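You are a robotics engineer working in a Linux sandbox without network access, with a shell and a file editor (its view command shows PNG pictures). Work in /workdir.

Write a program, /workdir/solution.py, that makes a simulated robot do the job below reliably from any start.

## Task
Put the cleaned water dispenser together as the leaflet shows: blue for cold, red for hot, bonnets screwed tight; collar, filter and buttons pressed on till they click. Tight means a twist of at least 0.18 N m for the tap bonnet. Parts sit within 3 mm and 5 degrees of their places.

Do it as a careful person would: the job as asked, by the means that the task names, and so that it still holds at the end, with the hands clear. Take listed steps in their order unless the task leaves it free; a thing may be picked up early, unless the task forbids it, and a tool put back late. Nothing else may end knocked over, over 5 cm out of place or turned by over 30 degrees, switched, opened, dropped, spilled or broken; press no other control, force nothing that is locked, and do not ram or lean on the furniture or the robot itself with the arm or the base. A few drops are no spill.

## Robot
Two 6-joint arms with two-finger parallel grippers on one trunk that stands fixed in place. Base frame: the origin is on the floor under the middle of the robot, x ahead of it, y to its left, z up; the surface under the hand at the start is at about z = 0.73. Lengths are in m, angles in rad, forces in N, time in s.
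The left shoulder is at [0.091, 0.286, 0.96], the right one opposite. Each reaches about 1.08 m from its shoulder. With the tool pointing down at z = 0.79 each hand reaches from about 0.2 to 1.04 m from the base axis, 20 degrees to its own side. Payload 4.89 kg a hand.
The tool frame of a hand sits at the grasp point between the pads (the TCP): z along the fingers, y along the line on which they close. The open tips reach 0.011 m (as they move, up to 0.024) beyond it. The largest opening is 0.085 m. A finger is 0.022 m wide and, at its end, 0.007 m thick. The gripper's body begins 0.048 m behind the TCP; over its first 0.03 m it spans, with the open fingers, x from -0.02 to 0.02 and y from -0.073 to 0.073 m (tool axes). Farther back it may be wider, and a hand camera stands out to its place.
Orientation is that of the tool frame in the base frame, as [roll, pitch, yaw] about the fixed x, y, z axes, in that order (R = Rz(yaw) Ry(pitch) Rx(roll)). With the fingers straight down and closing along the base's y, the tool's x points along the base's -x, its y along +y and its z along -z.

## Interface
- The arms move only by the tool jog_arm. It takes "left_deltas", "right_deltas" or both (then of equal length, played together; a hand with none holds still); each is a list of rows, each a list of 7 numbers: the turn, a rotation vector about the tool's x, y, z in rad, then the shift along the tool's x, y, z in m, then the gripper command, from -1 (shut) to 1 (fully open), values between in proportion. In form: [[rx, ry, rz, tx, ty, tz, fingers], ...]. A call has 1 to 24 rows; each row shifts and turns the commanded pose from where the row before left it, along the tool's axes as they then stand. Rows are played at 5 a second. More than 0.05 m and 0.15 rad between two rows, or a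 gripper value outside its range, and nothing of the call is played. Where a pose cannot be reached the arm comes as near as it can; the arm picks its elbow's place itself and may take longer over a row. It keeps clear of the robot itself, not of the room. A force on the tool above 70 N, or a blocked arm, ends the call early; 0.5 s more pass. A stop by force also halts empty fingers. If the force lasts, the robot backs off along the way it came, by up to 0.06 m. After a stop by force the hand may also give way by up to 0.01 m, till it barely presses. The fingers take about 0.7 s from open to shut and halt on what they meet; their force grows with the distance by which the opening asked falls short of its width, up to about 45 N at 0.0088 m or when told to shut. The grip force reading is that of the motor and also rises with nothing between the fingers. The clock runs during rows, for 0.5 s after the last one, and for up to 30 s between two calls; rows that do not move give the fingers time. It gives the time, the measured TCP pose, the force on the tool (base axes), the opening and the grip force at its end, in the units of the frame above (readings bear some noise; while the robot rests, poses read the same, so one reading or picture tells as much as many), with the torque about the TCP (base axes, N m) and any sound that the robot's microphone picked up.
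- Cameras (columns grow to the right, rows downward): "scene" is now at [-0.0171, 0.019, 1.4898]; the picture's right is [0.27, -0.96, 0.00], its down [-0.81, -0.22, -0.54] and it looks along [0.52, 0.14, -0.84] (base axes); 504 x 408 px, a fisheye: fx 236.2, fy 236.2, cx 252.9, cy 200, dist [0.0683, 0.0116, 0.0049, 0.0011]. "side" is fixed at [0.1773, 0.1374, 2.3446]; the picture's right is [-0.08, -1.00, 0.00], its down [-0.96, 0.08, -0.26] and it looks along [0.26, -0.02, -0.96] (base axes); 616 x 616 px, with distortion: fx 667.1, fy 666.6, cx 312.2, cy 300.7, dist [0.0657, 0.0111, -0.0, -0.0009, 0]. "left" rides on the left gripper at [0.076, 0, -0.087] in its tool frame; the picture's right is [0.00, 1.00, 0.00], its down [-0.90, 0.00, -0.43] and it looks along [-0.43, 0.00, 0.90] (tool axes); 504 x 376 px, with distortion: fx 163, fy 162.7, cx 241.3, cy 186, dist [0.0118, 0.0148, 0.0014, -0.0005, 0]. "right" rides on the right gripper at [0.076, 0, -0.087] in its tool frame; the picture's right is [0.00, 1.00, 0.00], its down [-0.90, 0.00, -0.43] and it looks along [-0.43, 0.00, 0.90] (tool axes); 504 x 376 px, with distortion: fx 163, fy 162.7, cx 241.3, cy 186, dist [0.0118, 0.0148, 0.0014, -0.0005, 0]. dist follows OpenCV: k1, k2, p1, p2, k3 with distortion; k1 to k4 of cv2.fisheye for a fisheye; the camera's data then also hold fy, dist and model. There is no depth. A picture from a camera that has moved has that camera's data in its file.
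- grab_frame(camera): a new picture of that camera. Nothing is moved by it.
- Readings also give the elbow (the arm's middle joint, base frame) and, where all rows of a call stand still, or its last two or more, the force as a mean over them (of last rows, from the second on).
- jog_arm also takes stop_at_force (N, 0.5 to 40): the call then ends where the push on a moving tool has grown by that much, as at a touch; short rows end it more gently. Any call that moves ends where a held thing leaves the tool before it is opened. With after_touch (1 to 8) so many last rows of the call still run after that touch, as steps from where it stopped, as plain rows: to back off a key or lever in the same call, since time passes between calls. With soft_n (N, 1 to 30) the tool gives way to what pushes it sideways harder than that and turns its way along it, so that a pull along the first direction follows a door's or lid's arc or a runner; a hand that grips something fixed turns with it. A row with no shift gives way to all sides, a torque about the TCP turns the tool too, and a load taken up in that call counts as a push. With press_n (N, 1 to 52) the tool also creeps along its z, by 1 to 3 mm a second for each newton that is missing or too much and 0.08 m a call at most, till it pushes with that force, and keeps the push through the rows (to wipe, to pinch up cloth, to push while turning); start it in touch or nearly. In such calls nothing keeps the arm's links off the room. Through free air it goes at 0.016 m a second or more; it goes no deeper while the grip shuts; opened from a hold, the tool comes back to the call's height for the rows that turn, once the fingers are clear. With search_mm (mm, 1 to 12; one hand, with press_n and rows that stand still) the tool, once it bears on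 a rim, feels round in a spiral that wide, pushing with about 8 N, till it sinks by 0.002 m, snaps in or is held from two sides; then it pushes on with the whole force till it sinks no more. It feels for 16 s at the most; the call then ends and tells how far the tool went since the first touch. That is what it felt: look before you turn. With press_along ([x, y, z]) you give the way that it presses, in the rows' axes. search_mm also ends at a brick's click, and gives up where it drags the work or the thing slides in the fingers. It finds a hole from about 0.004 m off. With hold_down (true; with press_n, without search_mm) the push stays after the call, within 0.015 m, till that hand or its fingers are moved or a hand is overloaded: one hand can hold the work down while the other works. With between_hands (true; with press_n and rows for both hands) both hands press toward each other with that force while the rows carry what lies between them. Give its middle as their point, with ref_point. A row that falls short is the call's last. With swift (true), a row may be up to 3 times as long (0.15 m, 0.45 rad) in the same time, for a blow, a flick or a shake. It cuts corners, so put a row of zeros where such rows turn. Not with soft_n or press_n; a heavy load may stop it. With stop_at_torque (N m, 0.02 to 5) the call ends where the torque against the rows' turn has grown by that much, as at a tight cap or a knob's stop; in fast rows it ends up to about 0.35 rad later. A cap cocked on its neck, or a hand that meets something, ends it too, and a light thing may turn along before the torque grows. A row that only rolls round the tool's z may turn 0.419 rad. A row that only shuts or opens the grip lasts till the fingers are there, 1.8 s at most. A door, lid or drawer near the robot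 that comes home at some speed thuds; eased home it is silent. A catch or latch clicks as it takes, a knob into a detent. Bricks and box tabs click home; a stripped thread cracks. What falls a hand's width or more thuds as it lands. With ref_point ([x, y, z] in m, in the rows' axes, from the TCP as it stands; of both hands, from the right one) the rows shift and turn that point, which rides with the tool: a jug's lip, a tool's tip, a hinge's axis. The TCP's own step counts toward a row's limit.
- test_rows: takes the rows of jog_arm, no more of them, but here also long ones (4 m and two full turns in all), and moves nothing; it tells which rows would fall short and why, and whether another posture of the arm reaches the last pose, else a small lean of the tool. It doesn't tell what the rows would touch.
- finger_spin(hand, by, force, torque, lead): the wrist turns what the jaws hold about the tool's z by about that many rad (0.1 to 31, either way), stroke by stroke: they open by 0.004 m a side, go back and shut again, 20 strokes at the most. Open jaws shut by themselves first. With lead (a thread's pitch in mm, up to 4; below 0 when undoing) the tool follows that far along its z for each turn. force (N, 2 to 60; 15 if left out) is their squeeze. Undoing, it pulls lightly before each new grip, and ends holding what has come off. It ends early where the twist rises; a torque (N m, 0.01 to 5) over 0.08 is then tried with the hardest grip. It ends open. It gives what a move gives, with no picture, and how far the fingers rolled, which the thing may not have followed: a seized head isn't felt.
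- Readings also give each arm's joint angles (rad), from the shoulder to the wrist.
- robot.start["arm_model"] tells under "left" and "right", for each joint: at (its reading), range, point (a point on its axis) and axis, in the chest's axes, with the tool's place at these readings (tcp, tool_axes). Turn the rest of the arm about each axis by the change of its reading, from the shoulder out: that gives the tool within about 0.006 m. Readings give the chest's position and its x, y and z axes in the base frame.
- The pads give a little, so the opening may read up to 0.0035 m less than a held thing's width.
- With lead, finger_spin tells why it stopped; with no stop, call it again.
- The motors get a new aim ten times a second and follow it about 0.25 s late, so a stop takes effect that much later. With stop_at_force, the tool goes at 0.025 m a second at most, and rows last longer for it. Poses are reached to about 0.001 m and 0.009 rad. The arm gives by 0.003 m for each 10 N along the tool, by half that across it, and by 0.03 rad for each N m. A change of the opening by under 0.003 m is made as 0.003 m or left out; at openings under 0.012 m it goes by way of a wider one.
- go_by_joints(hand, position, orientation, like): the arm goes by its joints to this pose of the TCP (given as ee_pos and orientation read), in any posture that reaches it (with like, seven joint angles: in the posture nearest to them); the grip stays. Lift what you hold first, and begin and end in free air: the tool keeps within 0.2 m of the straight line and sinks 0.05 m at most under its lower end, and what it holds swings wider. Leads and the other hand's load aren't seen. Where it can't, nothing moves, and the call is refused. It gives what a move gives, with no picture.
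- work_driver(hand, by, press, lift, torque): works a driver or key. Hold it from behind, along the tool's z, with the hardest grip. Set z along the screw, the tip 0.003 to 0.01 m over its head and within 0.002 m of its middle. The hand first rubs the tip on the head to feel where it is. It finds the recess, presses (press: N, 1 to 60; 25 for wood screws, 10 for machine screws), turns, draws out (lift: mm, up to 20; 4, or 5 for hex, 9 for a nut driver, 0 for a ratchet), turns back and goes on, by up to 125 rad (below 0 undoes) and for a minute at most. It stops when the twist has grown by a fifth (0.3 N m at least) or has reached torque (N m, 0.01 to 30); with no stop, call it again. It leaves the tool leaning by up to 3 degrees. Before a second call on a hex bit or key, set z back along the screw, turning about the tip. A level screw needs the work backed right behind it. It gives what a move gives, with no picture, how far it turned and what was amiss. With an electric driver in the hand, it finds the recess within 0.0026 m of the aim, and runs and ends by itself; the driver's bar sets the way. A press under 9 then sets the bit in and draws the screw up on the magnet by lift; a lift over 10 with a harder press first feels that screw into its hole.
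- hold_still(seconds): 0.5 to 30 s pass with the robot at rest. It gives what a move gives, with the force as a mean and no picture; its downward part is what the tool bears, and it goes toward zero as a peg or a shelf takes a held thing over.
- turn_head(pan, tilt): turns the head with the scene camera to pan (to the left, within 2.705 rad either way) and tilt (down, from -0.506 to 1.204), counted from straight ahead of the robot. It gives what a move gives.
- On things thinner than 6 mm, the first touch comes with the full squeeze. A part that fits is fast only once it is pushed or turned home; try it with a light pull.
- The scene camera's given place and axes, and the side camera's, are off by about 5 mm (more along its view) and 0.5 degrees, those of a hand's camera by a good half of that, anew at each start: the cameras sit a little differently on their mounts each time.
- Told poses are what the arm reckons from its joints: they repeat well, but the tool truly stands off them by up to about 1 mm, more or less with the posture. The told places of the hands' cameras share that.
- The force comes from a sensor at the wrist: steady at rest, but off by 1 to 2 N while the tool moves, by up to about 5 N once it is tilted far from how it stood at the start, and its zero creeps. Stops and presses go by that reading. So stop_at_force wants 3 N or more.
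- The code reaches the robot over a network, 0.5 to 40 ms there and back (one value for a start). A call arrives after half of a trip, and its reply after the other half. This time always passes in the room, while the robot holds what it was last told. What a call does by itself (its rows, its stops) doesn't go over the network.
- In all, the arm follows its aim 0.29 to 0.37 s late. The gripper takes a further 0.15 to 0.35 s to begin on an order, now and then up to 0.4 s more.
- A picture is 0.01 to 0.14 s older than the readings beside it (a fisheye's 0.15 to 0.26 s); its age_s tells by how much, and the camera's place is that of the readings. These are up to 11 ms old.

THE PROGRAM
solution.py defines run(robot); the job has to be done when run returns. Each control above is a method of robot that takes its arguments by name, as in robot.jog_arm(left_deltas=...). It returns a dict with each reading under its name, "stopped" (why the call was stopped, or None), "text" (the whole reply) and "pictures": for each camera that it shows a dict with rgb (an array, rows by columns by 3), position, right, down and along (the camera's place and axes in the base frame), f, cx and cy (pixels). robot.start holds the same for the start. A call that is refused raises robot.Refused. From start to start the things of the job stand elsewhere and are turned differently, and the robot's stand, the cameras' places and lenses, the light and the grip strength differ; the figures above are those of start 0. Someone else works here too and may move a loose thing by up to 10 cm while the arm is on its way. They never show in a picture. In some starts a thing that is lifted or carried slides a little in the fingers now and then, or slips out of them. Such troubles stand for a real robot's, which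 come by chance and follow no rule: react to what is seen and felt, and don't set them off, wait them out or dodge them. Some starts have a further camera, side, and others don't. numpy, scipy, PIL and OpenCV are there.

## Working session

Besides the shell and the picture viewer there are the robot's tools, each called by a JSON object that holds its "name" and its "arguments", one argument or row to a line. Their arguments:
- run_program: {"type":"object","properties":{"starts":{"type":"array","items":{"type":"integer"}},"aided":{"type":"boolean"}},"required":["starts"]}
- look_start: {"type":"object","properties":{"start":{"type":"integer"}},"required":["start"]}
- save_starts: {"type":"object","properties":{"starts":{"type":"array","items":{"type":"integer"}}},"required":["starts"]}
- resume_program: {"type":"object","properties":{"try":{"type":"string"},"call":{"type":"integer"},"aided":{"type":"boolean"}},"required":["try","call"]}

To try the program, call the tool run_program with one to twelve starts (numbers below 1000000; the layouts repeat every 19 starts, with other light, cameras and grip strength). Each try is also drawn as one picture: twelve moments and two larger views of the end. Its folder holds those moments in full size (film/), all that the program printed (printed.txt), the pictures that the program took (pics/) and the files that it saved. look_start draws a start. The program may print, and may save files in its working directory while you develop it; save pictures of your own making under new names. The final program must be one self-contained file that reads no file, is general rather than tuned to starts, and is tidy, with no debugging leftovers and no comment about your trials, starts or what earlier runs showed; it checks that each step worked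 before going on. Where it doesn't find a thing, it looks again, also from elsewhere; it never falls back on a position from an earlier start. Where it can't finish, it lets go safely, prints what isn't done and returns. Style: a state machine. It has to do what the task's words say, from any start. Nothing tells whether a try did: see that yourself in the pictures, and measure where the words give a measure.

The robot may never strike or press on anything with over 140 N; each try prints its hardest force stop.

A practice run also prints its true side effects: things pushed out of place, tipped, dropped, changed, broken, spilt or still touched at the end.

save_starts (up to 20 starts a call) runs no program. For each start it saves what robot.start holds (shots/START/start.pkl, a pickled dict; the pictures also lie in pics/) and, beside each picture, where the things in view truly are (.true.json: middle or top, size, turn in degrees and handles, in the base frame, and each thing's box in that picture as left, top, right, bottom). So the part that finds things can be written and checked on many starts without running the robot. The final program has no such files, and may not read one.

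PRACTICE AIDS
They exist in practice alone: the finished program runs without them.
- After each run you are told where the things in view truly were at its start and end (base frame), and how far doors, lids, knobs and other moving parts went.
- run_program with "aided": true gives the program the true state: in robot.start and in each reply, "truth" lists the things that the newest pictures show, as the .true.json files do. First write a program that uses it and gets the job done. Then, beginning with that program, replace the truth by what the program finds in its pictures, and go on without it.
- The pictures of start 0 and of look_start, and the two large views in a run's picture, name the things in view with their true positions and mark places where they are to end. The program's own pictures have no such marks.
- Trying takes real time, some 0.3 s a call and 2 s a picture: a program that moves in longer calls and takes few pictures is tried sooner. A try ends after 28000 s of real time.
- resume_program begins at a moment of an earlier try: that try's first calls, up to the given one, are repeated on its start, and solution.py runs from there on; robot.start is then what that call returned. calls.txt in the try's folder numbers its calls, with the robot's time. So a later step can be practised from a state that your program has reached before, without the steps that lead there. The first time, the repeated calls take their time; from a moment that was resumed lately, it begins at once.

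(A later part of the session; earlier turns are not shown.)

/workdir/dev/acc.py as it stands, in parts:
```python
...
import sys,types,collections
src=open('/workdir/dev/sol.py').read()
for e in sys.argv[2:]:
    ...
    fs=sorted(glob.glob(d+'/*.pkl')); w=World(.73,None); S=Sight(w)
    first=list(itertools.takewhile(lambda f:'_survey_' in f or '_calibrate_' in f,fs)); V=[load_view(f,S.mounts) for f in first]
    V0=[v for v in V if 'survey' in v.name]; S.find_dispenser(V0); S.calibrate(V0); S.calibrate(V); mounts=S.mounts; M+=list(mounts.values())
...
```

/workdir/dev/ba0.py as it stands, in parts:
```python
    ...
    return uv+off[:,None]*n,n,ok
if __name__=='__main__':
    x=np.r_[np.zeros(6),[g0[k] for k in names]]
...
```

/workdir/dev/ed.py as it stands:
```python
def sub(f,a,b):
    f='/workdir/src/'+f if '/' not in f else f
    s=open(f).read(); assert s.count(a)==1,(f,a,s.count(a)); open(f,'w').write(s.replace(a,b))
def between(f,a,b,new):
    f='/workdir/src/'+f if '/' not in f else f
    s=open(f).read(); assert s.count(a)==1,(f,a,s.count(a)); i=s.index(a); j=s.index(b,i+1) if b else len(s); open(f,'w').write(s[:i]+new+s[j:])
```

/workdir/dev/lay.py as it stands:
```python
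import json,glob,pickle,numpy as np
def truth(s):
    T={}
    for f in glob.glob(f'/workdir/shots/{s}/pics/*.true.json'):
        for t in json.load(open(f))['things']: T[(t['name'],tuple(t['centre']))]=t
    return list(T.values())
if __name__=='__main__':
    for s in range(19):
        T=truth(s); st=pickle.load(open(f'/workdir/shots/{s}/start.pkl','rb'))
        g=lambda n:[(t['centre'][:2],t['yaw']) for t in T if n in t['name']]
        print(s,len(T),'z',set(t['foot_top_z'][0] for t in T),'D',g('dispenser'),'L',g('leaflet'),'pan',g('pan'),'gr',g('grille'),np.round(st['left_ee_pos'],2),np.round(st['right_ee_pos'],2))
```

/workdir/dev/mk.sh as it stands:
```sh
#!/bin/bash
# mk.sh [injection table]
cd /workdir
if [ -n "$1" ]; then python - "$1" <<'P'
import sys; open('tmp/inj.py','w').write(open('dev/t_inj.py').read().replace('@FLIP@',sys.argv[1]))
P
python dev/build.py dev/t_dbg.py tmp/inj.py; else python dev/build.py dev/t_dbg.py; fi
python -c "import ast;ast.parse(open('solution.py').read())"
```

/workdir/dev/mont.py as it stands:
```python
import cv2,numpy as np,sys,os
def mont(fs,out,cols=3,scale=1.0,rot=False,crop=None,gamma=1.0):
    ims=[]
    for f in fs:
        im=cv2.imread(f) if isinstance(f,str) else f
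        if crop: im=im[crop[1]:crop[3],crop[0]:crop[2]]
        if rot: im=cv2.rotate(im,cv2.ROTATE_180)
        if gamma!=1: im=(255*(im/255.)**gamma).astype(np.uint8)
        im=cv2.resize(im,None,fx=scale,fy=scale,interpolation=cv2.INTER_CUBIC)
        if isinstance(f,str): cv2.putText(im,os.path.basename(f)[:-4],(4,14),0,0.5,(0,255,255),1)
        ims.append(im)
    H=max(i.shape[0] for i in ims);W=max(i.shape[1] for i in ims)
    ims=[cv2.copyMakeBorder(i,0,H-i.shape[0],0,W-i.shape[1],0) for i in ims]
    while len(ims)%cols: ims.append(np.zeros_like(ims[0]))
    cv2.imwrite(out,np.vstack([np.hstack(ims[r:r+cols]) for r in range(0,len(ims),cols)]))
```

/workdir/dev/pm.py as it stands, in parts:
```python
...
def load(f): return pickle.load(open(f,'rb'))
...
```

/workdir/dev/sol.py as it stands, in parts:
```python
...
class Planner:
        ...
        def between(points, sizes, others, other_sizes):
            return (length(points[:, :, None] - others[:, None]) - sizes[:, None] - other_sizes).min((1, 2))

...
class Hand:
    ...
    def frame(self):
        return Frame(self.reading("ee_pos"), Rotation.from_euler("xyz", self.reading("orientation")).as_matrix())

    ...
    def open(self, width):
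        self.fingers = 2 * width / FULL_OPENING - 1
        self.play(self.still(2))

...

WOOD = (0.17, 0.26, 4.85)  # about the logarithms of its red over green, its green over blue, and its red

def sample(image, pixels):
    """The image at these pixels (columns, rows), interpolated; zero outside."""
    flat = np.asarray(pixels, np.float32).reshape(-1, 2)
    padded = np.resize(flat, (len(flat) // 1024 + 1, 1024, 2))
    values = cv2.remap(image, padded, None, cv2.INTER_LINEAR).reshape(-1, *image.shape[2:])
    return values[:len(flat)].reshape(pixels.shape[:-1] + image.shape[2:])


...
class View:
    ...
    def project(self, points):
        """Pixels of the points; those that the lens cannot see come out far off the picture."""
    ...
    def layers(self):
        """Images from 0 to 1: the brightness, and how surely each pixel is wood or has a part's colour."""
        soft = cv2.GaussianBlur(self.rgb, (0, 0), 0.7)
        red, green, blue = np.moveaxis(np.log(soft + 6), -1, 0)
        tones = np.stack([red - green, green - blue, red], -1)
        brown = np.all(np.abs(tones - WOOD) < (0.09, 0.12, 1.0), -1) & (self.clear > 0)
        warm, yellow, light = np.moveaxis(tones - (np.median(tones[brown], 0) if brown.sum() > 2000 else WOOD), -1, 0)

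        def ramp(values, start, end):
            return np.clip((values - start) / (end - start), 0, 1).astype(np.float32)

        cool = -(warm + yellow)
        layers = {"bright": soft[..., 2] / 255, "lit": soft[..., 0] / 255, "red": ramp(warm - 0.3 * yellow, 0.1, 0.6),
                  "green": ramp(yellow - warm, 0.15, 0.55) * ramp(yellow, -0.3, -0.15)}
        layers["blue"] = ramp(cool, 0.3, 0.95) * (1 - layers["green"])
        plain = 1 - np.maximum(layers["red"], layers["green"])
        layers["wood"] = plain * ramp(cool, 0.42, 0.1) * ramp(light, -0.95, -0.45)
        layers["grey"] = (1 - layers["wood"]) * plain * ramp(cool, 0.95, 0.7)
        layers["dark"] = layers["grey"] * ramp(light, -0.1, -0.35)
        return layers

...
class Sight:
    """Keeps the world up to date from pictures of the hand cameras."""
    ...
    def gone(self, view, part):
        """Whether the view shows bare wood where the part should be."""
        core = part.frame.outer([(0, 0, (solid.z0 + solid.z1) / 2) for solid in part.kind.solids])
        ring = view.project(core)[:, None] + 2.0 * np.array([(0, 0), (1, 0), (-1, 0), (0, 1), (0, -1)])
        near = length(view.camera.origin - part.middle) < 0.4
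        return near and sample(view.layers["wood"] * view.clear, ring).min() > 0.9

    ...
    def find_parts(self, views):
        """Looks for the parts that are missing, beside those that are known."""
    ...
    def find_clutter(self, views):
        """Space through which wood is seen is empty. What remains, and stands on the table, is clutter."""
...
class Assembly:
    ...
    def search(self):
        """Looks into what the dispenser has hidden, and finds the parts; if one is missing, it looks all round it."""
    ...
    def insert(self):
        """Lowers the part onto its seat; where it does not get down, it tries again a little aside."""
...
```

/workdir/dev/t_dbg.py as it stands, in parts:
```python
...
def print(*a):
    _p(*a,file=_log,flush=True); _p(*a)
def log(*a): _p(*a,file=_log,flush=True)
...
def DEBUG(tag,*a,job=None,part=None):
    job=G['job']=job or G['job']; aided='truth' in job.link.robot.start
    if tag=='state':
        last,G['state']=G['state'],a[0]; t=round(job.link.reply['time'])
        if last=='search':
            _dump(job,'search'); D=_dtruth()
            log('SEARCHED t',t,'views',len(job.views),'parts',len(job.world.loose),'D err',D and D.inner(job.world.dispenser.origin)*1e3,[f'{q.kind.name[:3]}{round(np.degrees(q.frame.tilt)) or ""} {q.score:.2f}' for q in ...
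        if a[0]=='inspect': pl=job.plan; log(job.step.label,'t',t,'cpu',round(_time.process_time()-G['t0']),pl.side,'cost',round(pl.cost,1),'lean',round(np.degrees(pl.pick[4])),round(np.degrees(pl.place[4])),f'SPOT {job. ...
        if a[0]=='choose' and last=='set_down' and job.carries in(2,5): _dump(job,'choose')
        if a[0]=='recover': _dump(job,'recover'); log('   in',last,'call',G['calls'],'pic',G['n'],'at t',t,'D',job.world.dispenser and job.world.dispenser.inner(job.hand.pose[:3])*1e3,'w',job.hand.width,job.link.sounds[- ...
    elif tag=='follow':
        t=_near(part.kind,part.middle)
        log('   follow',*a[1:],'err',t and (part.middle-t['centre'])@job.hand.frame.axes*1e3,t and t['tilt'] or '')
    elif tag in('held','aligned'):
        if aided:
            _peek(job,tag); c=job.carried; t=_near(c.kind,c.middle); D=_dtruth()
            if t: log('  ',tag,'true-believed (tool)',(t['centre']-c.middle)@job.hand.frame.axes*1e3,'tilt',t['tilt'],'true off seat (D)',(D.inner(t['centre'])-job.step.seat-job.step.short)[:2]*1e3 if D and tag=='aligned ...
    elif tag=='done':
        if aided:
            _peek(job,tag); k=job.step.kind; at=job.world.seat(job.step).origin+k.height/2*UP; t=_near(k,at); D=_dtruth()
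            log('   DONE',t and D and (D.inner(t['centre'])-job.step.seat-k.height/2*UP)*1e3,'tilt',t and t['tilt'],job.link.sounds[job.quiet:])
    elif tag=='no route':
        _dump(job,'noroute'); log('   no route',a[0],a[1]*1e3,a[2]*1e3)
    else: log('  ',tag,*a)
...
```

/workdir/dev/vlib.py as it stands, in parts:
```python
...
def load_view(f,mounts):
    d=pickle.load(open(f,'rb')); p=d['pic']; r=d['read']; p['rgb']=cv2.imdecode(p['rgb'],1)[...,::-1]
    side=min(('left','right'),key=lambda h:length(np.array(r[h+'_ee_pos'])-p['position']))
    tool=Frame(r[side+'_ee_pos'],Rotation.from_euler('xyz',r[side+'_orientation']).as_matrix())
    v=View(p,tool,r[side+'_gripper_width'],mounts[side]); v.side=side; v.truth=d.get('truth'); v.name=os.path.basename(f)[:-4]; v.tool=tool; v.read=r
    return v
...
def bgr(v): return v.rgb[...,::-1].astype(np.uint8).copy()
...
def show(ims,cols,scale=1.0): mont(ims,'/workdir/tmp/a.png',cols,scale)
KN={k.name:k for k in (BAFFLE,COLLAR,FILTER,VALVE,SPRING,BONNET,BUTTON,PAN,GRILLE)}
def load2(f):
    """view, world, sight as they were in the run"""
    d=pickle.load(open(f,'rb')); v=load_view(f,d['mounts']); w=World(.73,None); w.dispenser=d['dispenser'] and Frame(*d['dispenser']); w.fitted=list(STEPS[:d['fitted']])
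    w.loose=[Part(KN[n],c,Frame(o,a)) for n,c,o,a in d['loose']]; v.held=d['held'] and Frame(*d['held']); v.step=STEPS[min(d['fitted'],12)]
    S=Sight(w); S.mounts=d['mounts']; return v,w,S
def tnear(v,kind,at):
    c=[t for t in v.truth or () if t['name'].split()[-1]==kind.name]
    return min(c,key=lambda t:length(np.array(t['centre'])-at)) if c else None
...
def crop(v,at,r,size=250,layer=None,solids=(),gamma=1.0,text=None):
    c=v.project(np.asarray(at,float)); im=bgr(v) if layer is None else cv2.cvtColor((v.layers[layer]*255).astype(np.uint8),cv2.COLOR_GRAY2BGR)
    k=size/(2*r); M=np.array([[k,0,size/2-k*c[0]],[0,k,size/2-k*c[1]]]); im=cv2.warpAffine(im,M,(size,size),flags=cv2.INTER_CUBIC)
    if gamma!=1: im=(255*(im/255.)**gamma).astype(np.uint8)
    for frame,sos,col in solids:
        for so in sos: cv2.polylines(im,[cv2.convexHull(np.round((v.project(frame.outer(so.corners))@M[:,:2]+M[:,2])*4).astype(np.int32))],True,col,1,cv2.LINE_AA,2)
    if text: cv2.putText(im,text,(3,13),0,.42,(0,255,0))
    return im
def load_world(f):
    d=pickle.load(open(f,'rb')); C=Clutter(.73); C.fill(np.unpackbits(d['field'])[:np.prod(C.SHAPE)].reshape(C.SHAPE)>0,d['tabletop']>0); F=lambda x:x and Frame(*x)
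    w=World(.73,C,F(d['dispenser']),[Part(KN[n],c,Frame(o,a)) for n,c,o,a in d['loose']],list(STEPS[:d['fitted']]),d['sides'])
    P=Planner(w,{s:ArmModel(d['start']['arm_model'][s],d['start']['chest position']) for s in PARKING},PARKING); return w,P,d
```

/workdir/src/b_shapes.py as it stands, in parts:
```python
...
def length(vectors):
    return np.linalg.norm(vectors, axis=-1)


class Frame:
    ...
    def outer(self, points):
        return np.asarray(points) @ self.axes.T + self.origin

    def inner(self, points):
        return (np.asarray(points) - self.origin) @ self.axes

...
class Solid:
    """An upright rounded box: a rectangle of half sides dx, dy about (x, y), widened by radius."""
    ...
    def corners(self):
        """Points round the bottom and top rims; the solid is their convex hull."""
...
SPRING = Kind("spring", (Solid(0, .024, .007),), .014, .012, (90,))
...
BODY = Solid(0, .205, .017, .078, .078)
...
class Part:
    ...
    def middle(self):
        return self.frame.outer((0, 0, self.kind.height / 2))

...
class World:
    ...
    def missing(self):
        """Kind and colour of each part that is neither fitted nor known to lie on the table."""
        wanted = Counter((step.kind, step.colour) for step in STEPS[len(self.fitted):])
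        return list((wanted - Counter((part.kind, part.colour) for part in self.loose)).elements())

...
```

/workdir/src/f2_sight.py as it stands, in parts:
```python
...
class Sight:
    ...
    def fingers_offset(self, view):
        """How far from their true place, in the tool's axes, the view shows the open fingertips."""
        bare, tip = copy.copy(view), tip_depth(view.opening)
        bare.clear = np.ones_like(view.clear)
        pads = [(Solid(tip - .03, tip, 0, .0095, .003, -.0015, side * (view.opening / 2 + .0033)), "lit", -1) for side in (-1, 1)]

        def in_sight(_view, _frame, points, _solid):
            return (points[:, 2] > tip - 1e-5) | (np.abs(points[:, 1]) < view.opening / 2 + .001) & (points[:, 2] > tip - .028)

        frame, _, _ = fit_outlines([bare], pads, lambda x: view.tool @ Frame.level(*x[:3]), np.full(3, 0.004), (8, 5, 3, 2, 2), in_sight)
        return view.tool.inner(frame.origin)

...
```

```bash
cd /workdir; python - <<'E'
import sys; sys.path.insert(0,'/workdir/dev')
from ed import *
sub('f2_sight.py','-.0015, side * (view.opening / 2 + .0033))','-.0022, side * (view.opening / 2 + .0039))')
sub('f2_sight.py','view.opening / 2 + .001) &','view.opening / 2 + .002) &')
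E
dev/mk.sh; cd dev; (python acc.py 025 'Solid(0, .024, .007),=>Solid(0, .024, .007, taper=.002),' & python acc.py 025 'Solid(0, .024, .007),=>Solid(0.002, .025, .007),' ; wait) | grep -o 'spring -*[0-9].*\|^\[.*'; cd ..; for s in 140 147; do echo == $s; grep -A200 '^drip pan t' logs/025_start$s.txt | grep -v SEARCHED | head -48 | sed 's/true-believed (tool)//; s/true off seat (D)/off/' | cut -c1-140; done
```

```text
['Solid(0, .024, .007),=>Solid(0, .024, .007, taper=.002),']
spring -0.5±0.6,1.1 | seat valve -0.3±0.6,1.2 | spring -0.9±0.9,0.8 | valve -0.8±0.9,0.8
['Solid(0, .024, .007),=>Solid(0.002, .025, .007),']
spring -0.5±0.6,1.1 | seat valve -0.3±0.6,1.2 | spring -0.9±1.3,1.0 | valve -0.8±0.9,0.8
== 140
drip pan t 1613 cpu 82 left cost 0.8 lean -40 -40 
   follow [1.8 0.9 0. ] 45 1.0 err [-0.1  2.2  0. ] 
   follow [0.5 1.6 0. ] 37 0.59 err [ 1.2  2.7 -1. ] 
   held  [-1.2  0.3  1. ] tilt 0 off 
   aligned  [1.5 0.3 3. ] tilt 4 off [-0. -0.]
   dipped [152.9  67.8  21. ] [ 0.1  1.  -2.1]
drip pan: it does not find the rail
   in lodge call 588 pic 161 at t 1659 D [179.8  69.6  55.3] w 0.0028 ['heard: snap']
   dispenser [ 0.2 -0.2  0. ] -0.03 1235 0.86
drip pan t 1768 cpu 91 left cost 0.7 lean -40 -40 
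   follow [0.4 0.4 0. ] 63 0.98 err [ 0.6  0.1 -0.5] 
   follow [-0.3  0.4  0. ] 52 0.83 err [ 0.8  0.5 -0.6] 
   held  [-0.8  0.6  0.6] tilt 0 off 
drip pan: it slipped out of the fingers
   in carry call 631 pic 176 at t 1787 D [109.4 284.1  89.5] w 0.0 ['heard: snap']
   dispenser [ 0.1 -0.   0. ] 0.0 1259 0.89
drip pan t 1876 cpu 96 left cost 0.7 lean -40 -40 
   follow [0.6 0.2 0. ] 65 0.97 err [ 1.1  0.5 -0.9] 
   follow [ 0.4 -0.2  0. ] 51 1.0 err [ 0.7  0.3 -0.6] 
   held  [-0.8  0.2  0.7] tilt 0 off 
   aligned  [ 0.1 -0.2  0.6] tilt 0 off [-0. -0.]
   dipped [153.3  67.7  20.4] [-0.2  0.8 -1.8]
   rail [152.7  76.1  19.8] [-0.9  1.5 -2. ]
   down 0.8 [153.1  75.1  11.3] [-0.1  1.  -1.1]
   slid [143.9   0.2   4.9] [-2.9  1.1 -0.5]
   DONE [-1. -0.  0.] tilt 0 []
   dispenser [-0.3  0.   0. ] 0.0 46 0.98
   seated [-1.7  1.   0. ] 116 0.98
grille t 1944 cpu 99 left cost 2.9 lean 0 0 SPOT grille [ 43.2 -21.6] tilt 0 -> [ 55. -30.] tilt 0 w 14
   follow [ 0.4 -0.1  0. ] 95 0.93 err [ 0.4 -0.  -0.5] 
   follow [-0.1 -0.   0. ] 108 0.97 err [ 0.5 -0.  -0.5] 
   held  [-0.5  0.5 -0.5] tilt 0 off 
INJ drop grille from 0.073
grille: dropped on purpose
   in carry call 691 pic 197 at t 1962 D [182.  215.9 103.4] w 0.0 ['heard: snap']
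   dispenser [ 0.  -0.1  0. ] -0.02 1265 0.84
grille t 2048 cpu 105 left cost 2.9 lean 0 0 SPOT grille [ 42.1 -22.5] tilt 0 -> [ 55. -30.] tilt 0 w 14
   follow [ 0.7 -0.1  0. ] 96 0.94 err [ 0.7 -0.8 -0.5] 
   follow [-0.1  0.1  0. ] 108 0.97 err [ 0.7 -0.7 -0.5] 
   held  [-0.4 -0.3 -0.5] tilt 0 off 
grille t 2097 cpu 107 right cost 1.6 lean 55 55 
   follow [0.9 0.4 0. ] 104 1.0 err [ 0.   0.1 -0.8] 
   follow [0.1 0.4 0. ] 119 0.99 err [-0.1  0.4 -1. ] 
   held  [ 0.9 -0.2  0.4] tilt 0 off 
grille: it slipped out of the fingers
   in carry call 745 pic 215 at t 2115 D [ 79.6 232.   91.1] w 0.0396 ['heard: snap']
   dispenser [0.1 0.1 0. ] -0.01 1243 0.88
grille t 2201 cpu 111 right cost 1.5 lean 55 55 
== 147
drip pan t 1883 cpu 215 left cost 0.5 lean -40 -40 
   follow [1.1 0.8 0. ] 61 1.0 err [-0.   3.1  0. ] 
   follow [0.  0.3 0. ] 45 1.0 err [ 0.2  3.2 -0.2] 
   held  [ 0.2 -0.7 -0.1] tilt 0 off 
   aligned  [2.5 0.9 1.8] tilt 4 off [0. 1.]
   dipped [152.8  68.5  19.6] [ 0.4 -1.1 -1.4]
   rail [152.7  74.6  19.5] [ 0.2 -0.6 -1.9]
   down 10.0 [151.9  74.3  20.2] [ 0.2 -0.7 -0.4]
drip pan: it does not go down between the rails
   in lodge call 678 pic 199 at t 1919 D [180.2  52.6  52.8] w 0.0028 ['heard: snap']
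   dispenser [-0.7 -0.1  0. ] -0.07 923 0.77
drip pan t 2022 cpu 220 left cost 0.5 lean -40 -40 
   follow [-2.5 -2.3  0. ] 64 0.98 err [ 1.5  0.7 -1.3] 
   follow [-0.1 -0.2  0. ] 49 0.98 err [ 1.7  0.8 -1.4] 
   held  [-1.7  0.1  1.4] tilt 0 off 
drip pan: it slipped out of the fingers
   in grasp call 719 pic 214 at t 2037 D [ 195.6 -293.8   76.7] w 0.0 ['heard: snap']
   dispenser [-0.2 -0.1  0. ] -0.04 1035 0.73
drip pan t 2127 cpu 226 left cost 0.5 lean -40 -40 
   follow [-2.  -2.5  0. ] 65 0.98 err [ 2.   0.  -1.7] 
   follow [-0.   0.3  0. ] 49 1.0 err [ 1.7  0.1 -1.5] 
   held  [-1.7  0.7  1.5] tilt 0 off 
   aligned  [-1.6  0.5  1.1] tilt 1 off [-1. -2.]
   dipped [152.4  68.3  19.7] [ 0.7 -1.4 -1.4]
   rail [152.8  78.7  19.2] [ 0.3 -0.9 -1.7]
   down 1.0 [152.5  78.2  11.2] [ 0.1 -1.1 -1.5]
   slid [144.2   2.8   4.8] [-0.4 -1.1 -1.8]
   DONE [-1. -0.  0.] tilt 0 []
   dispenser [-0.4  0.   0. ] 0.0 45 0.84
   seated [-1.6  3.   0. ] 113 0.99
grille t 2208 cpu 228 right cost 2.4 lean -45 -45 
   follow [-2.  1.  0.] 70 1.0 err [ 1.5 -0.2 -2.2] 
   follow [ 0.6 -1.2  0. ] 64 1.0 err [ 0.5 -0.2 -1.3] 
   held  [-1.3  0.5  0.6] tilt 0 off 
   aligned  [-0.9  0.2  0.5] tilt 0 off [-1. -0.]
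   down 7.9 [-0.9 -0.4 -1.1]
   search None
   down 0.3 [ 1.9 -1.7  7.3]
   nudged (0, 1, 0) 0.0015 left False [ 30. -35.]
   nudged (0, -1, 0) 0.0015 right False [-40. -35.]
   nudged (1, 0, 0) 0.005 right False [-30. -40.]
   DONE [-1.  -1.  -0.5] tilt 0 []
   dispenser [-0.4  0.   0. ] 0.01 45 0.87
   seated [-1.2  2.2  0. ] 106 1.0
The dispenser is put together.
```

```bash
cd /workdir; grep -E 'SEARCHED|no way|not in sight|no route|spring t|baffle t' logs/025_start122.txt | sed "s/{'left.*//" | cut -c1-230; python - <<'E'
import sys; sys.path.insert(0,'/workdir/dev')
from vlib import *
seen={}
for f in sorted(glob.glob('/workdir/runs/025_start122/*.pkl'))[:40]:
    for t in pickle.load(open(f,'rb'))['truth'] or ():
        if 'spring' in t['name'] or 'leaf' in t['name'] or 'wipes' in t['name']: seen.setdefault((t['name'],tuple(np.round(t['centre'],2))),[]).append(os.path.basename(f)[:3])
for k,v in seen.items(): print(k,' '.join(v))
ims=[]
for f in sorted(glob.glob('/workdir/runs/025_start122/world_*search.pk')):
    w,P,d=load_world(f); h=(w.clutter.field<0).sum(2); im=cv2.applyColorMap((h*9).astype(np.uint8),cv2.COLORMAP_JET); im[w.clutter.tabletop==0]//=2
    im=cv2.resize(im,None,fx=2,fy=2,interpolation=0); px=lambda p:((np.asarray(p)[...,1::-1]-w.clutter.corner[1::-1])/.01*2+1).astype(np.int32)
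    cv2.polylines(im,[px(w.dispenser.outer(BODY.corners[:32]))],True,(255,255,255))
    for p in w.loose: cv2.circle(im,tuple(map(int,px(p.middle))),int(p.kind.radius*200),(255,255,255)); 
    im=cv2.rotate(im,cv2.ROTATE_180)[:220,50:330].copy(); cv2.putText(im,os.path.basename(f)[6:9],(3,13),0,.5,(0,255,0)); ims.append(im)
show(ims[:12],4,1.1)
E
```

```text
SEARCHED t 151 views 22 parts 13 D err [-0.3  0.6  0. ] ['gri 0.89', 'pan 0.88', 'col 0.88', 'baf 0.86', 'but 0.81', 'but 0.80', 'bon 0.79', 'bon 0.74', 'fil 0.74', 'val 0.64', 'val 0.54', 'spr 0.47', 'spr 0.54'] 
baffle t 193 cpu 349 left cost 0.2 lean 0 0 SPOT valve [54.5 36.1] tilt 0 -> [80. -5.] tilt 0 w 7
baffle: no way to take the part
SEARCHED t 356 views 16 parts 12 D err [-0.2  0.7  0. ] ['col 0.89', 'gri 0.80', 'but 0.76', 'pan 0.76', 'but 0.76', 'fil 0.75', 'bon 0.75', 'bon 0.74', 'val 0.58', 'val 0.56', 'spr 0.35', 'baf157 0.36'] 
baffle: no way to take the part
SEARCHED t 475 views 16 parts 12 D err [-0.1  0.7  0. ] ['col 0.87', 'but 0.82', 'gri 0.81', 'pan 0.80', 'fil 0.77', 'bon 0.76', 'bon 0.74', 'but 0.73', 'val 0.58', 'val 0.57', 'spr 0.30', 'baf157 0.33'] 
baffle: no way to take the part
SEARCHED t 592 views 16 parts 13 D err [-0.4  0.5  0. ] ['col 0.86', 'gri 0.81', 'fil 0.79', 'but 0.79', 'pan 0.78', 'but 0.78', 'bon 0.77', 'bon 0.75', 'val 0.58', 'val 0.57', 'baf 0.36', 'spr 0.33', 'spr 0.56'] 
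baffle t 607 cpu 664 left cost 1.9 lean 10 10 
SEARCHED t 864 views 16 parts 10 D err [-0.3  0.5  0. ] ['gri 0.83', 'pan 0.79', 'but 0.75', 'bon 0.74', 'but 0.74', 'bon 0.73', 'fil90 0.80', 'val 0.61', 'val 0.58', 'spr 0.35'] 
SEARCHED t 1019 views 16 parts 10 D err [-0.2  0.7  0. ] ['but 0.82', 'pan 0.80', 'gri 0.79', 'bon 0.75', 'bon 0.74', 'but 0.72', 'fil 0.71', 'val 0.59', 'val 0.58', 'spr 0.47'] 
cold spring t 1286 cpu 715 right cost 3.5 lean -20 -20 
SEARCHED t 1405 views 16 parts 7 D err [-0.2  0.7  0. ] ['gri 0.79', 'pan 0.77', 'but 0.76', 'but 0.76', 'bon 0.74', 'bon 0.73', 'spr 0.34'] 
cold spring t 1419 cpu 725 left cost 0.7 lean 0 0 
hot spring: the part is not in sight
SEARCHED t 1566 views 16 parts 6 D err [-0.3  0.6  0. ] ['gri 0.84', 'but 0.77', 'but 0.77', 'pan 0.76', 'bon 0.74', 'bon 0.72'] 
hot spring: the part is not in sight
SEARCHED t 1680 views 16 parts 6 D err [-0.2  0.6  0. ] ['but 0.83', 'pan 0.82', 'gri 0.78', 'bon 0.77', 'bon 0.73', 'but 0.72'] 
hot spring: the part is not in sight
SEARCHED t 1753 views 12 parts 7 D err None ['gri 0.85', 'pan 0.80', 'but 0.79', 'but 0.77', 'bon 0.77', 'bon 0.74', 'spr90 0.26'] 
hot spring: no way to take the part
SEARCHED t 1859 views 16 parts 6 D err [-0.3  0.6  0. ] ['gri 0.81', 'pan 0.77', 'but 0.75', 'but 0.75', 'bon 0.74', 'bon 0.74'] 
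hot spring: the part is not in sight
SEARCHED t 1969 views 16 parts 6 D err [-0.1  0.7  0. ] ['but 0.80', 'pan 0.80', 'gri 0.79', 'bon 0.74', 'bon 0.73', 'but 0.70'] 
hot spring: the part is not in sight
SEARCHED t 2082 views 16 parts 6 D err [-0.2  0.6  0. ] ['gri 0.85', 'pan 0.79', 'but 0.79', 'but 0.78', 'bon 0.77', 'bon 0.73'] 
hot spring: the part is not in sight
SEARCHED t 2191 views 16 parts 6 D err [-0.2  0.7  0. ] ['gri 0.79', 'pan 0.78', 'but 0.76', 'bon 0.75', 'but 0.74', 'bon 0.74'] 
hot spring: the part is not in sight
SEARCHED t 2300 views 16 parts 6 D err [-0.1  0.6  0. ] ['but 0.82', 'pan 0.81', 'gri 0.79', 'bon 0.75', 'bon 0.74', 'but 0.72'] 
hot spring: the part is not in sight
('tap spring', (np.float64(0.5), np.float64(0.27), np.float64(0.74))) 001 002 003 004 005 006 007 008 009 010 011 012 013 014 015 016 017 018 019 020 021 022 023 024 025 026 027 028 029 030 031 032 033 034 035 036 037 038 039 040
('leaflet', (np.float64(0.85), np.float64(0.49), np.float64(0.86))) 002 003 023 024 025 027 028 029 039 040
('tap spring', (np.float64(0.75), np.float64(0.12), np.float64(0.74))) 003 004 009 010 021 028 029 034 035 040
('pack of surface wipes', (np.float64(0.95), np.float64(-0.38), np.float64(0.76))) 009 022 034
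```

View /workdir/tmp/a.png

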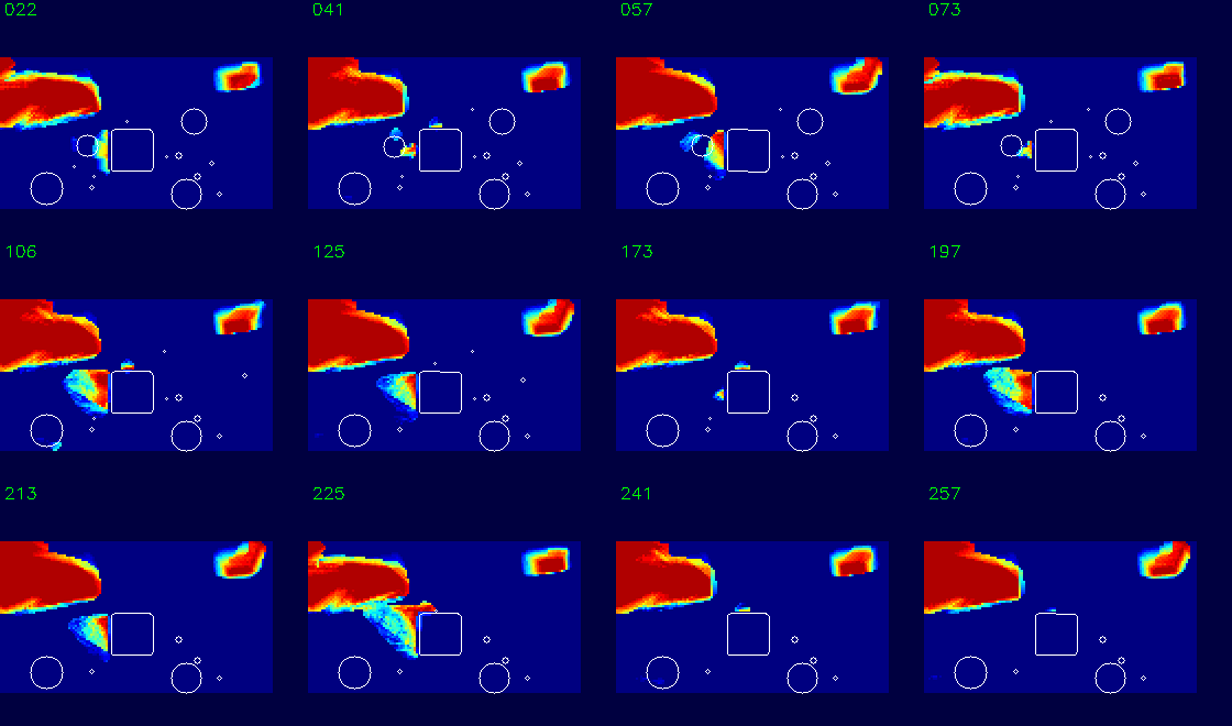

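```bash
cd /workdir; ls runs/025_start122/*.pkl | sed -n '17,22p;194,197p' | xargs -n1 basename | tr '\n' ' '; python - <<'E'
import sys; sys.path.insert(0,'/workdir/dev')
from vlib import *
ims=[]
fs=sorted(glob.glob('/workdir/runs/025_start122/*.pkl'))
for i in (1,2,3,183,184,195):
    v,w,S=load2(fs[i]); a=bgr(v); cv2.putText(a,v.name,(3,13),0,.5,(0,255,0))
    l=(np.dstack([v.layers['grey'],v.layers['wood'],v.layers['dark']])*255).astype(np.uint8); ims.append(np.vstack([a[:330],l[:330]]))
show(ims,3,.85)
E
```

```text
017_calibrate_baffle.pkl 018_calibrate_baffle.pkl 019_search_baffle.pkl 020_search_baffle.pkl 021_search_baffle.pkl 022_search_baffle.pkl 194_search_spring.pkl 195_search_spring.pkl 196_search_spring.pkl 197_search_spring.pkl 
```

View /workdir/tmp/a.png

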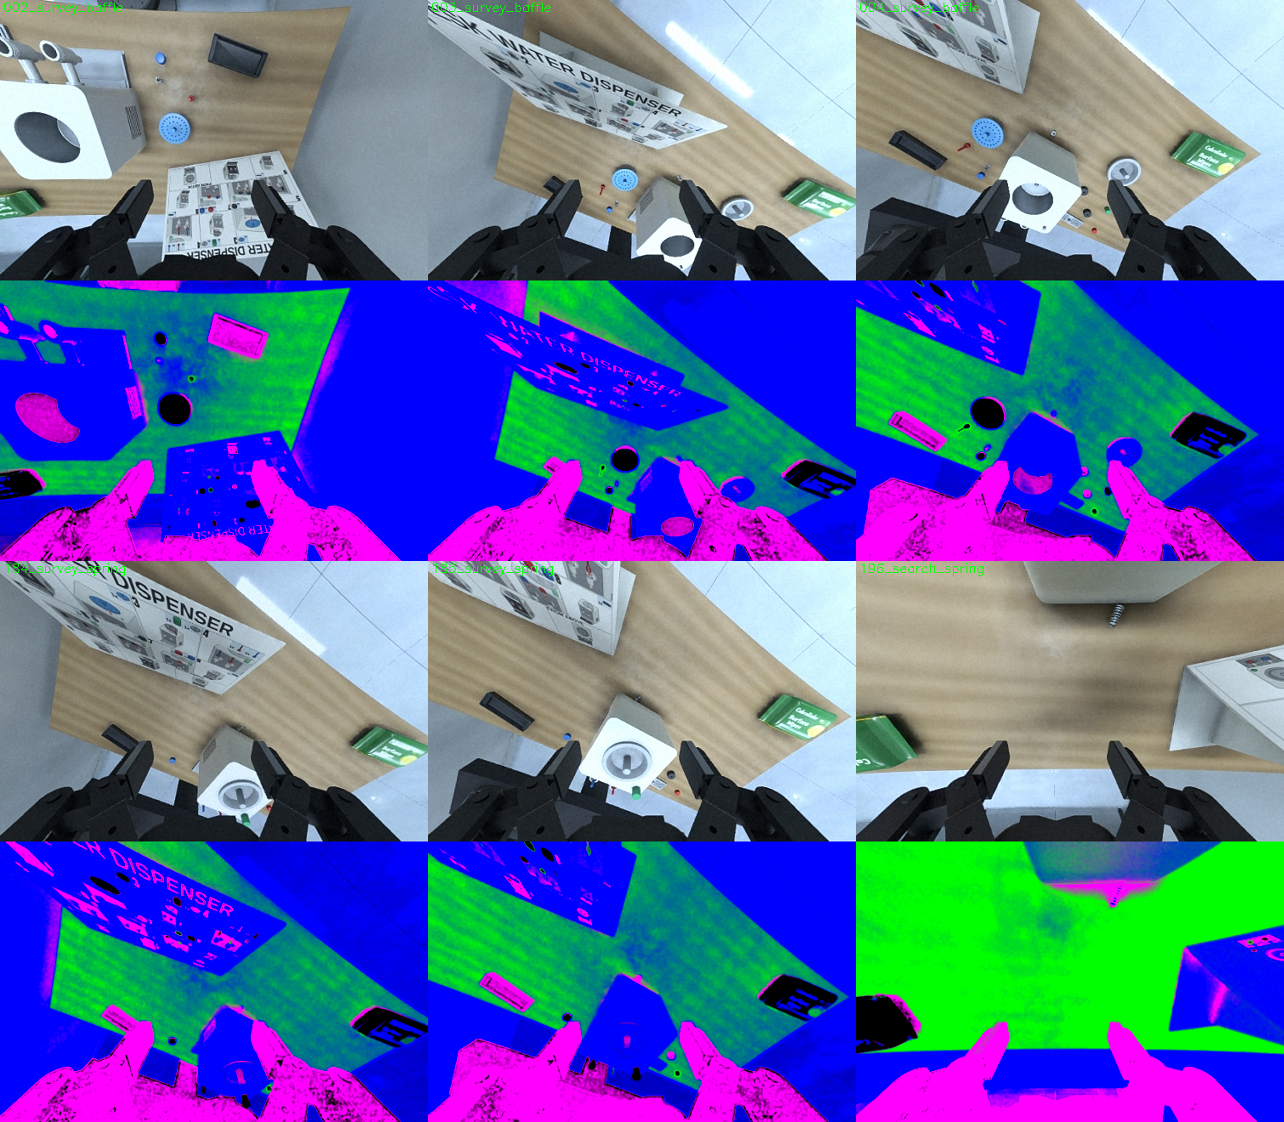

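```bash
cd /workdir; cat > /tmp/t6.py <<'E'
import sys; sys.path.insert(0,'/workdir/dev')
from vlib import *
def tones(v):
    r,g,b=np.moveaxis(np.log(cv2.GaussianBlur(v.rgb,(0,0),.7)+6),-1,0); return np.stack([r-g,g-b,r],-1)
for d in sorted(glob.glob('/workdir/runs/025_*')):
    out=[]
    for f in sorted(glob.glob(d+'/00[1-9]_*.pkl')+glob.glob(d+'/01[0-2]_*.pkl')):
        v,w,S=load2(f); P=np.mgrid[.45:.9:.01,-.5:.5:.01,.73:.74].reshape(3,-1).T; px=v.project(P); T=tones(v)
        t=sample(T,px[sample(v.clear,px)>.99]); t=t[(t[:,0]+t[:,1]>np.quantile(t[:,0]+t[:,1],.25))]; 
        brown=np.all(np.abs(T-WOOD)<(.09,.12,1),-1)&(v.clear>0)
        out.append([v.side=='left',*np.median(t,0),*np.median(T[brown],0)])
    o=np.array(out); print(d[-3:],*[f'{s}: true {o[o[:,0]==k,1:4].mean(0)} sd {o[o[:,0]==k,1:4].std(0)} est {o[o[:,0]==k,4:].mean(0)}' for k,s in((1,'L'),(0,'R'))])
fs=sorted(glob.glob('/workdir/runs/025_start122/*.pkl')); ims=[]
for i in (195,194,193):
    v,w,S=load2(fs[i]); T=tones(v); c=np.median(T[np.all(np.abs(T-WOOD)<(.09,.12,1),-1)&(v.clear>0)],0); X=T-c
    v.layers['cool']=np.clip(-(X[...,0]+X[...,1])/.6+.3,0,1); v.layers['light']=np.clip(X[...,2]/2+.8,0,1)
    t=tnear(v,SPRING,np.array([.72,.13,.74])); 
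    if t: print(t['centre'],t['yaw'],t['tilt']); ims+=[crop(v,t['centre'],40,280,layer=l) for l in (None,'cool','light','grey')]
show(ims,4)
E
python /tmp/t6.py
```

```text
114 L: true [0.18 0.27 4.97] sd [0.01 0.02 0.04] est [0.19 0.28 4.96] R: true [0.2  0.29 4.84] sd [0.   0.01 0.03] est [0.21 0.3  4.82]
118 L: true [0.14 0.18 5.  ] sd [0.   0.01 0.04] est [0.15 0.19 5.01] R: true [0.14 0.16 5.07] sd [0.   0.01 0.07] est [0.15 0.18 5.1 ]
122 L: true [0.04 0.13 5.14] sd [0.01 0.02 0.03] est [0.08 0.2  4.97] R: true [0.14 0.21 5.14] sd [0.   0.01 0.06] est [0.15 0.21 5.15]
123 L: true [0.16 0.23 4.79] sd [0.02 0.04 0.08] est [0.18 0.27 4.75] R: true [0.15 0.21 4.89] sd [0.   0.01 0.05] est [0.15 0.21 4.89]
127 L: true [0.1  0.13 5.02] sd [0.   0.01 0.04] est [0.11 0.16 5.02] R: true [0.07 0.11 4.99] sd [0.01 0.01 0.04] est [0.1  0.17 4.95]
134 L: true [0.17 0.2  4.88] sd [0.01 0.03 0.07] est [0.19 0.23 4.86] R: true [0.18 0.25 4.88] sd [0.   0.01 0.05] est [0.19 0.26 4.87]
135 L: true [0.15 0.24 4.95] sd [0.04 0.06 0.05] est [0.18 0.28 4.87] R: true [0.15 0.23 4.95] sd [0.   0.   0.06] est [0.16 0.23 4.92]
136 L: true [0.18 0.27 4.91] sd [0.   0.01 0.04] est [0.18 0.27 4.91] R: true [0.18 0.25 4.89] sd [0.01 0.02 0.06] est [0.19 0.27 4.9 ]
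140 L: true [0.17 0.19 4.94] sd [0.01 0.03 0.08] est [0.19 0.22 4.95] R: true [0.2  0.26 4.97] sd [0.   0.01 0.07] est [0.2  0.26 4.96]
143 L: true [0.13 0.18 4.94] sd [0.03 0.05 0.06] est [0.15 0.21 4.94] R: true [0.13 0.2  5.08] sd [0.   0.01 0.06] est [0.14 0.21 5.06]
147 L: true [0.12 0.21 4.84] sd [0.01 0.02 0.02] est [0.13 0.23 4.85] R: true [0.17 0.25 4.88] sd [0.01 0.01 0.04] est [0.18 0.26 4.89]
148 L: true [0.16 0.21 5.04] sd [0.01 0.02 0.09] est [0.17 0.23 5.05] R: true [0.16 0.23 4.86] sd [0.   0.01 0.07] est [0.16 0.24 4.86]
[0.726, 0.127, 0.737] -107.0 90
[0.469, 0.135, 0.888] 133.0 0
[0.469, 0.135, 0.888] 133.0 0
```

View /workdir/tmp/a.png

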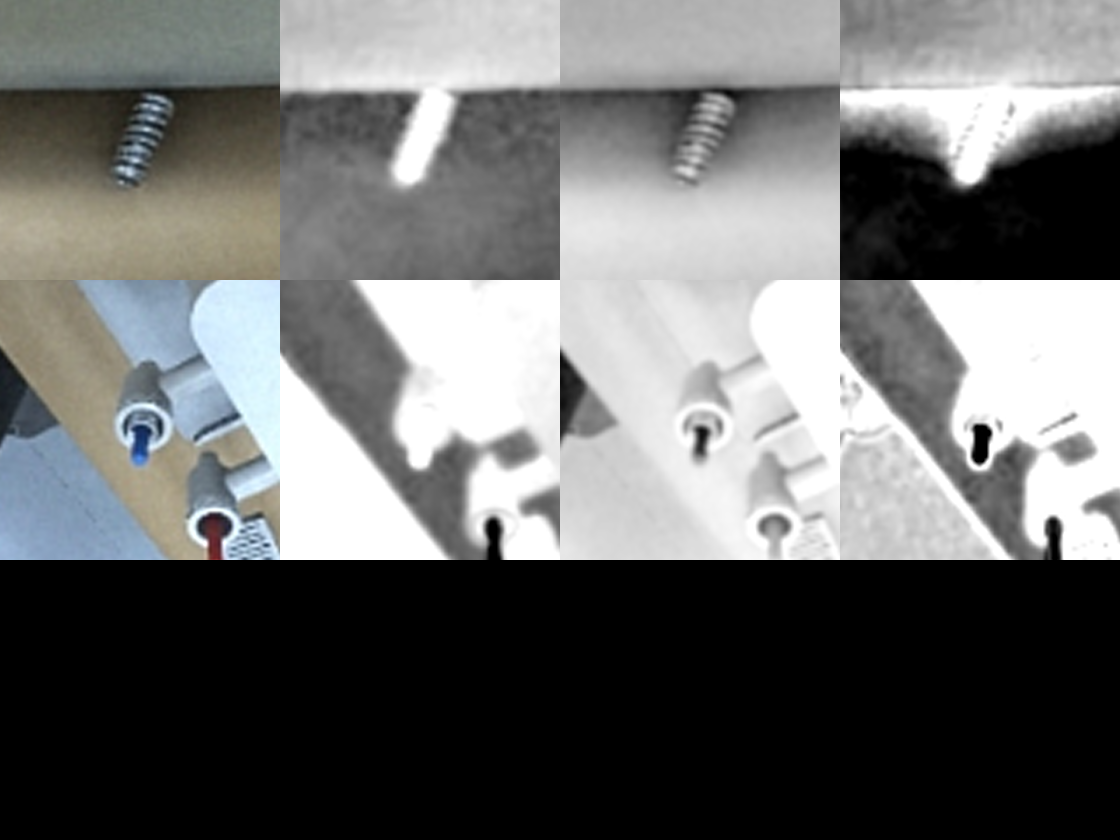

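```bash
cd /workdir; cat > dev/reg.py <<'E'
"""replay every search: python reg.py GLOB 'old=>new' ..."""
import sys,types,collections,multiprocessing as mp
src=open('/workdir/dev/sol.py').read()
for e in sys.argv[2:]:
    a,b=e.split('=>'); assert a in src,a; src=src.replace(a,b)
m=types.ModuleType('sol'); sys.modules['sol']=m; exec(src,m.__dict__)
from vlib import *
cv2.setNumThreads(1)
def group(f):
    n=int(os.path.basename(f)[6:9]); fs=[g for g in sorted(glob.glob(os.path.dirname(f)+'/*.pkl')) if int(os.path.basename(g)[:3])<=n]
    fs=list(itertools.takewhile(lambda g:any(s in g for s in('_survey_','_calibrate_','_search_')),fs[::-1]))[::-1]
    k=max([i for i in range(1,len(fs)) if '_survey_' in fs[i] and '_survey_' not in fs[i-1]],default=0); return fs[k:][-24:]
def replay(f):
    fs=group(f); w,P,d=load_world(f); mounts=pickle.load(open(fs[-1],'rb'))['mounts']; S=Sight(w)
    nx=[g for g in sorted(glob.glob(os.path.dirname(f)+'/*.pkl')) if g>fs[-1]]
    if nx: mounts=pickle.load(open(nx[0],'rb'))['mounts']
    V=[load_view(g,mounts) for g in fs]; w.loose=[]; S.find_parts(V)
    if w.missing(): S.find_parts(V)
    S.find_clutter(V); return w,S,V
def one(f):
    w,S,V=replay(f); T={(t['name'],tuple(np.round(t['centre'],2))):t for v in V for t in v.truth or ()}; T=list(T.values())
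    on=[t for t in T if t['name'].split()[-1] in KN and .7<t['centre'][2]<.8 and length(w.dispenser.inner(t['centre'])[:2]-(.145,0))>.02]; out=[]; E=[]; sc=[]
    for p in w.loose:
        c=[t for t in on if t['name'].split()[-1]==p.kind.name and length(p.middle-t['centre'])<.012]
        if not c: out.append(f'FALSE {p.kind.name} {p.middle[:2]} {p.score:.2f}'); continue
        on=[t for t in on if t not in c]; E.append(length((p.middle-c[0]['centre'])[:2])*1e3); sc.append((p.kind.name,p.score)); a,b=np.degrees(p.frame.tilt),c[0]['tilt']
        if abs(np.sin(np.radians(a))-np.sin(np.radians(b)))>.2: out.append(f'TILT {p.kind.name} {a:.0f} true {b}')
    out+=[f"MISS {t['name']} {t['centre']} {t['tilt']}" for t in on]
    occ=w.clutter.cells[w.clutter.field<0][:-1]; ex=[t['centre'] for t in T if 'leaf' in t['name'] or 'wipes' in t['name']]
    ghost=np.sum(np.min([length(occ[:,:2]-c[:2]) for c in ex]+[np.ones(len(occ))],0)>.27)
    return f[14:26]+f[-14:-10],out,E,sc,ghost,len(occ)
if __name__=='__main__':
    fs=sorted(glob.glob(f'/workdir/runs/{sys.argv[1]}/world_*search.pk')); E=[]; SC=collections.defaultdict(list); G=[]
    for n,out,e,sc,g,o in mp.Pool(2).imap(one,fs):
        E+=e; G.append((g,o)); [SC[k].append(s) for k,s in sc]
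        if out or g>150: print(n,'ghost',g,out)
    print(len(fs),'searches; err mean %.2f max %.1f'%(np.mean(E),np.max(E)),'ghost,occ',np.mean(G,0),{k:(round(min(s),2),round(np.median(s),2)) for k,s in SC.items()})
E
cat > /tmp/e3.py <<'E'
import sys; sys.path.insert(0,'/workdir/dev')
from ed import *
sub('f1_view.py','WOOD = (0.17, 0.26, 4.85)','WOOD = (0.15, 0.22, 4.95)')
sub('f1_view.py','''        brown = np.all(np.abs(tones - WOOD) < (0.09, 0.12, 1.0), -1) & (self.clear > 0)
        warm, yellow, light = np.moveaxis(tones - (np.median(tones[brown], 0) if brown.sum() > 2000 else WOOD), -1, 0)
''','''        wood, shown = WOOD, tones[self.clear > 0][::4]
        for _ in range(4):
            alike = shown[np.all(np.abs(shown - wood) < (0.09, 0.12, 1.0), -1)]
            wood = np.median(alike, 0) if len(alike) > 500 else wood
        warm, yellow, light = np.moveaxis(tones - wood, -1, 0)
''')
between('f1_view.py','        layers["wood"] = plain *','        return layers','''        brown, neutral = plain * ramp(cool, 0.42, 0.1), plain * ramp(cool, 0.95, 0.7)
        layers["wood"] = brown * ramp(light, -1.9, -1.4)
        layers["grey"] = (1 - brown) * neutral
        layers["dark"] = (1 - brown * ramp(light, -0.95, -0.45)) * neutral * ramp(light, -0.1, -0.35)
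''')
sub('f2_sight.py','return near and sample(view.layers["wood"] * view.clear, ring).min() > 0.9','return near and sample((view.layers["wood"] - view.layers[part.colour]) * view.clear, ring).min() > 0.9')
sub('b_shapes.py','Solid(0, .024, .007),','Solid(0, .024, .007, taper=.002),')
E
export OMP_NUM_THREADS=1 OPENBLAS_NUM_THREADS=1; cd dev; time python reg.py '025_start1[1-4][2-8]' | sed 's/np.float64//g; s/np.float32//g' | cut -c1-220 > ../tmp/o1.txt; tail -40 ../tmp/o1.txt; python /tmp/e3.py; ./mk.sh
```

```text
025_start122_173 ghost 996 ['MISS tap spring [0.726, 0.127, 0.737] 90']
025_start122_197 ghost 4429 ['MISS tap spring [0.726, 0.127, 0.737] 90']
025_start122_213 ghost 2868 ['MISS tap spring [0.726, 0.127, 0.737] 90']
025_start122_225 ghost 4467 []
025_start122_241 ghost 690 ['MISS tap spring [0.726, 0.127, 0.737] 90']
025_start122_257 ghost 568 ['MISS tap spring [0.726, 0.127, 0.737] 90']
025_start122_273 ghost 683 ['MISS tap spring [0.726, 0.127, 0.737] 90']
025_start122_289 ghost 803 ['MISS tap spring [0.726, 0.127, 0.737] 90']
025_start122_305 ghost 566 ['MISS tap spring [0.726, 0.127, 0.737] 90']
025_start123_018 ghost 1512 []
025_start123_061 ghost 1512 []
025_start123_148 ghost 1512 []
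025_start123_167 ghost 1512 []
025_start134_018 ghost 856 []
025_start134_033 ghost 3099 []
025_start134_069 ghost 3097 []
025_start134_097 ghost 3076 []
025_start134_125 ghost 3636 []
025_start147_018 ghost 378 []
025_start147_031 ghost 12365 []
025_start147_046 ghost 13030 []
025_start147_078 ghost 12073 []
025_start147_120 ghost 12348 ['TILT spring 0 true 90']
025_start147_143 ghost 12384 []
025_start147_157 ghost 12655 []
025_start147_211 ghost 12410 []
025_start147_226 ghost 11807 []
025_start148_018 ghost 992 []
025_start148_040 ghost 2075 []
025_start148_069 ghost 2473 []
025_start148_094 ghost 2046 []
025_start148_140 ghost 34577 ['FALSE pan [0.48 0.32] 0.91', 'FALSE grille [ 0.45 -0.34] 0.83', 'FALSE button [0.74 0.13] 0.80', 'FALSE button [ 0.68 -0.34] 0.78', 'FALSE bonnet [0.73 0.13] 0.23']
025_start148_157 ghost 34636 ['FALSE pan [0.48 0.32] 0.87', 'FALSE grille [ 0.45 -0.34] 0.86', 'FALSE button [0.74 0.13] 0.85', 'FALSE button [ 0.68 -0.34] 0.71']
025_start148_169 ghost 27214 ['FALSE pan [0.48 0.32] 0.90', 'FALSE grille [ 0.45 -0.34] 0.89', 'FALSE button [ 0.68 -0.34] 0.79', 'FALSE button [0.74 0.13] 0.77', 'FALSE bonnet [0.74 0.13] 0.22']
025_start148_182 ghost 34434 ['FALSE pan [0.48 0.32] 0.90', 'FALSE grille [ 0.45 -0.34] 0.83', 'FALSE button [0.74 0.13] 0.81', 'FALSE button [ 0.68 -0.34] 0.79', 'FALSE bonnet [0.73 0.13] 0.25']
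025_start148_196 ghost 35973 ['FALSE pan [0.48 0.32] 0.90', 'FALSE grille [ 0.45 -0.34] 0.86', 'FALSE button [0.74 0.12] 0.78', 'FALSE button [ 0.68 -0.34] 0.77', 'FALSE bonnet [0.73 0.12] 0.25']
025_start148_209 ghost 27347 ['FALSE pan [0.48 0.32] 0.88', 'FALSE grille [ 0.45 -0.34] 0.88', 'FALSE button [ 0.68 -0.34] 0.80', 'FALSE button [0.74 0.12] 0.79', 'FALSE bonnet [0.73 0.12] 0.23']
025_start148_223 ghost 34898 ['FALSE pan [0.48 0.32] 0.90', 'FALSE grille [ 0.45 -0.34] 0.86', 'FALSE button [ 0.68 -0.34] 0.79', 'FALSE button [0.73 0.12] 0.79', 'FALSE bonnet [0.73 0.12] 0.30']
025_start148_237 ghost 35787 ['FALSE pan [0.48 0.32] 0.90', 'FALSE grille [ 0.45 -0.34] 0.86', 'FALSE button [0.73 0.12] 0.78', 'FALSE button [ 0.68 -0.34] 0.78', 'FALSE bonnet [0.72 0.12] 0.29']
68 searches; err mean 1.34 max 10.1 ghost,occ [ 6291.88 31932.32] {'baffle': ((0.45), (0.77)), 'pan': ((0.74), (0.88)), 'grille': ((0.74), (0.84)), 'button': ((0.64), (0.78)), 'filter': ((0.65), (0.78)), 'collar': ((0.74
real	2m49.240s
user	5m20.298s
sys	0m12.799s
```

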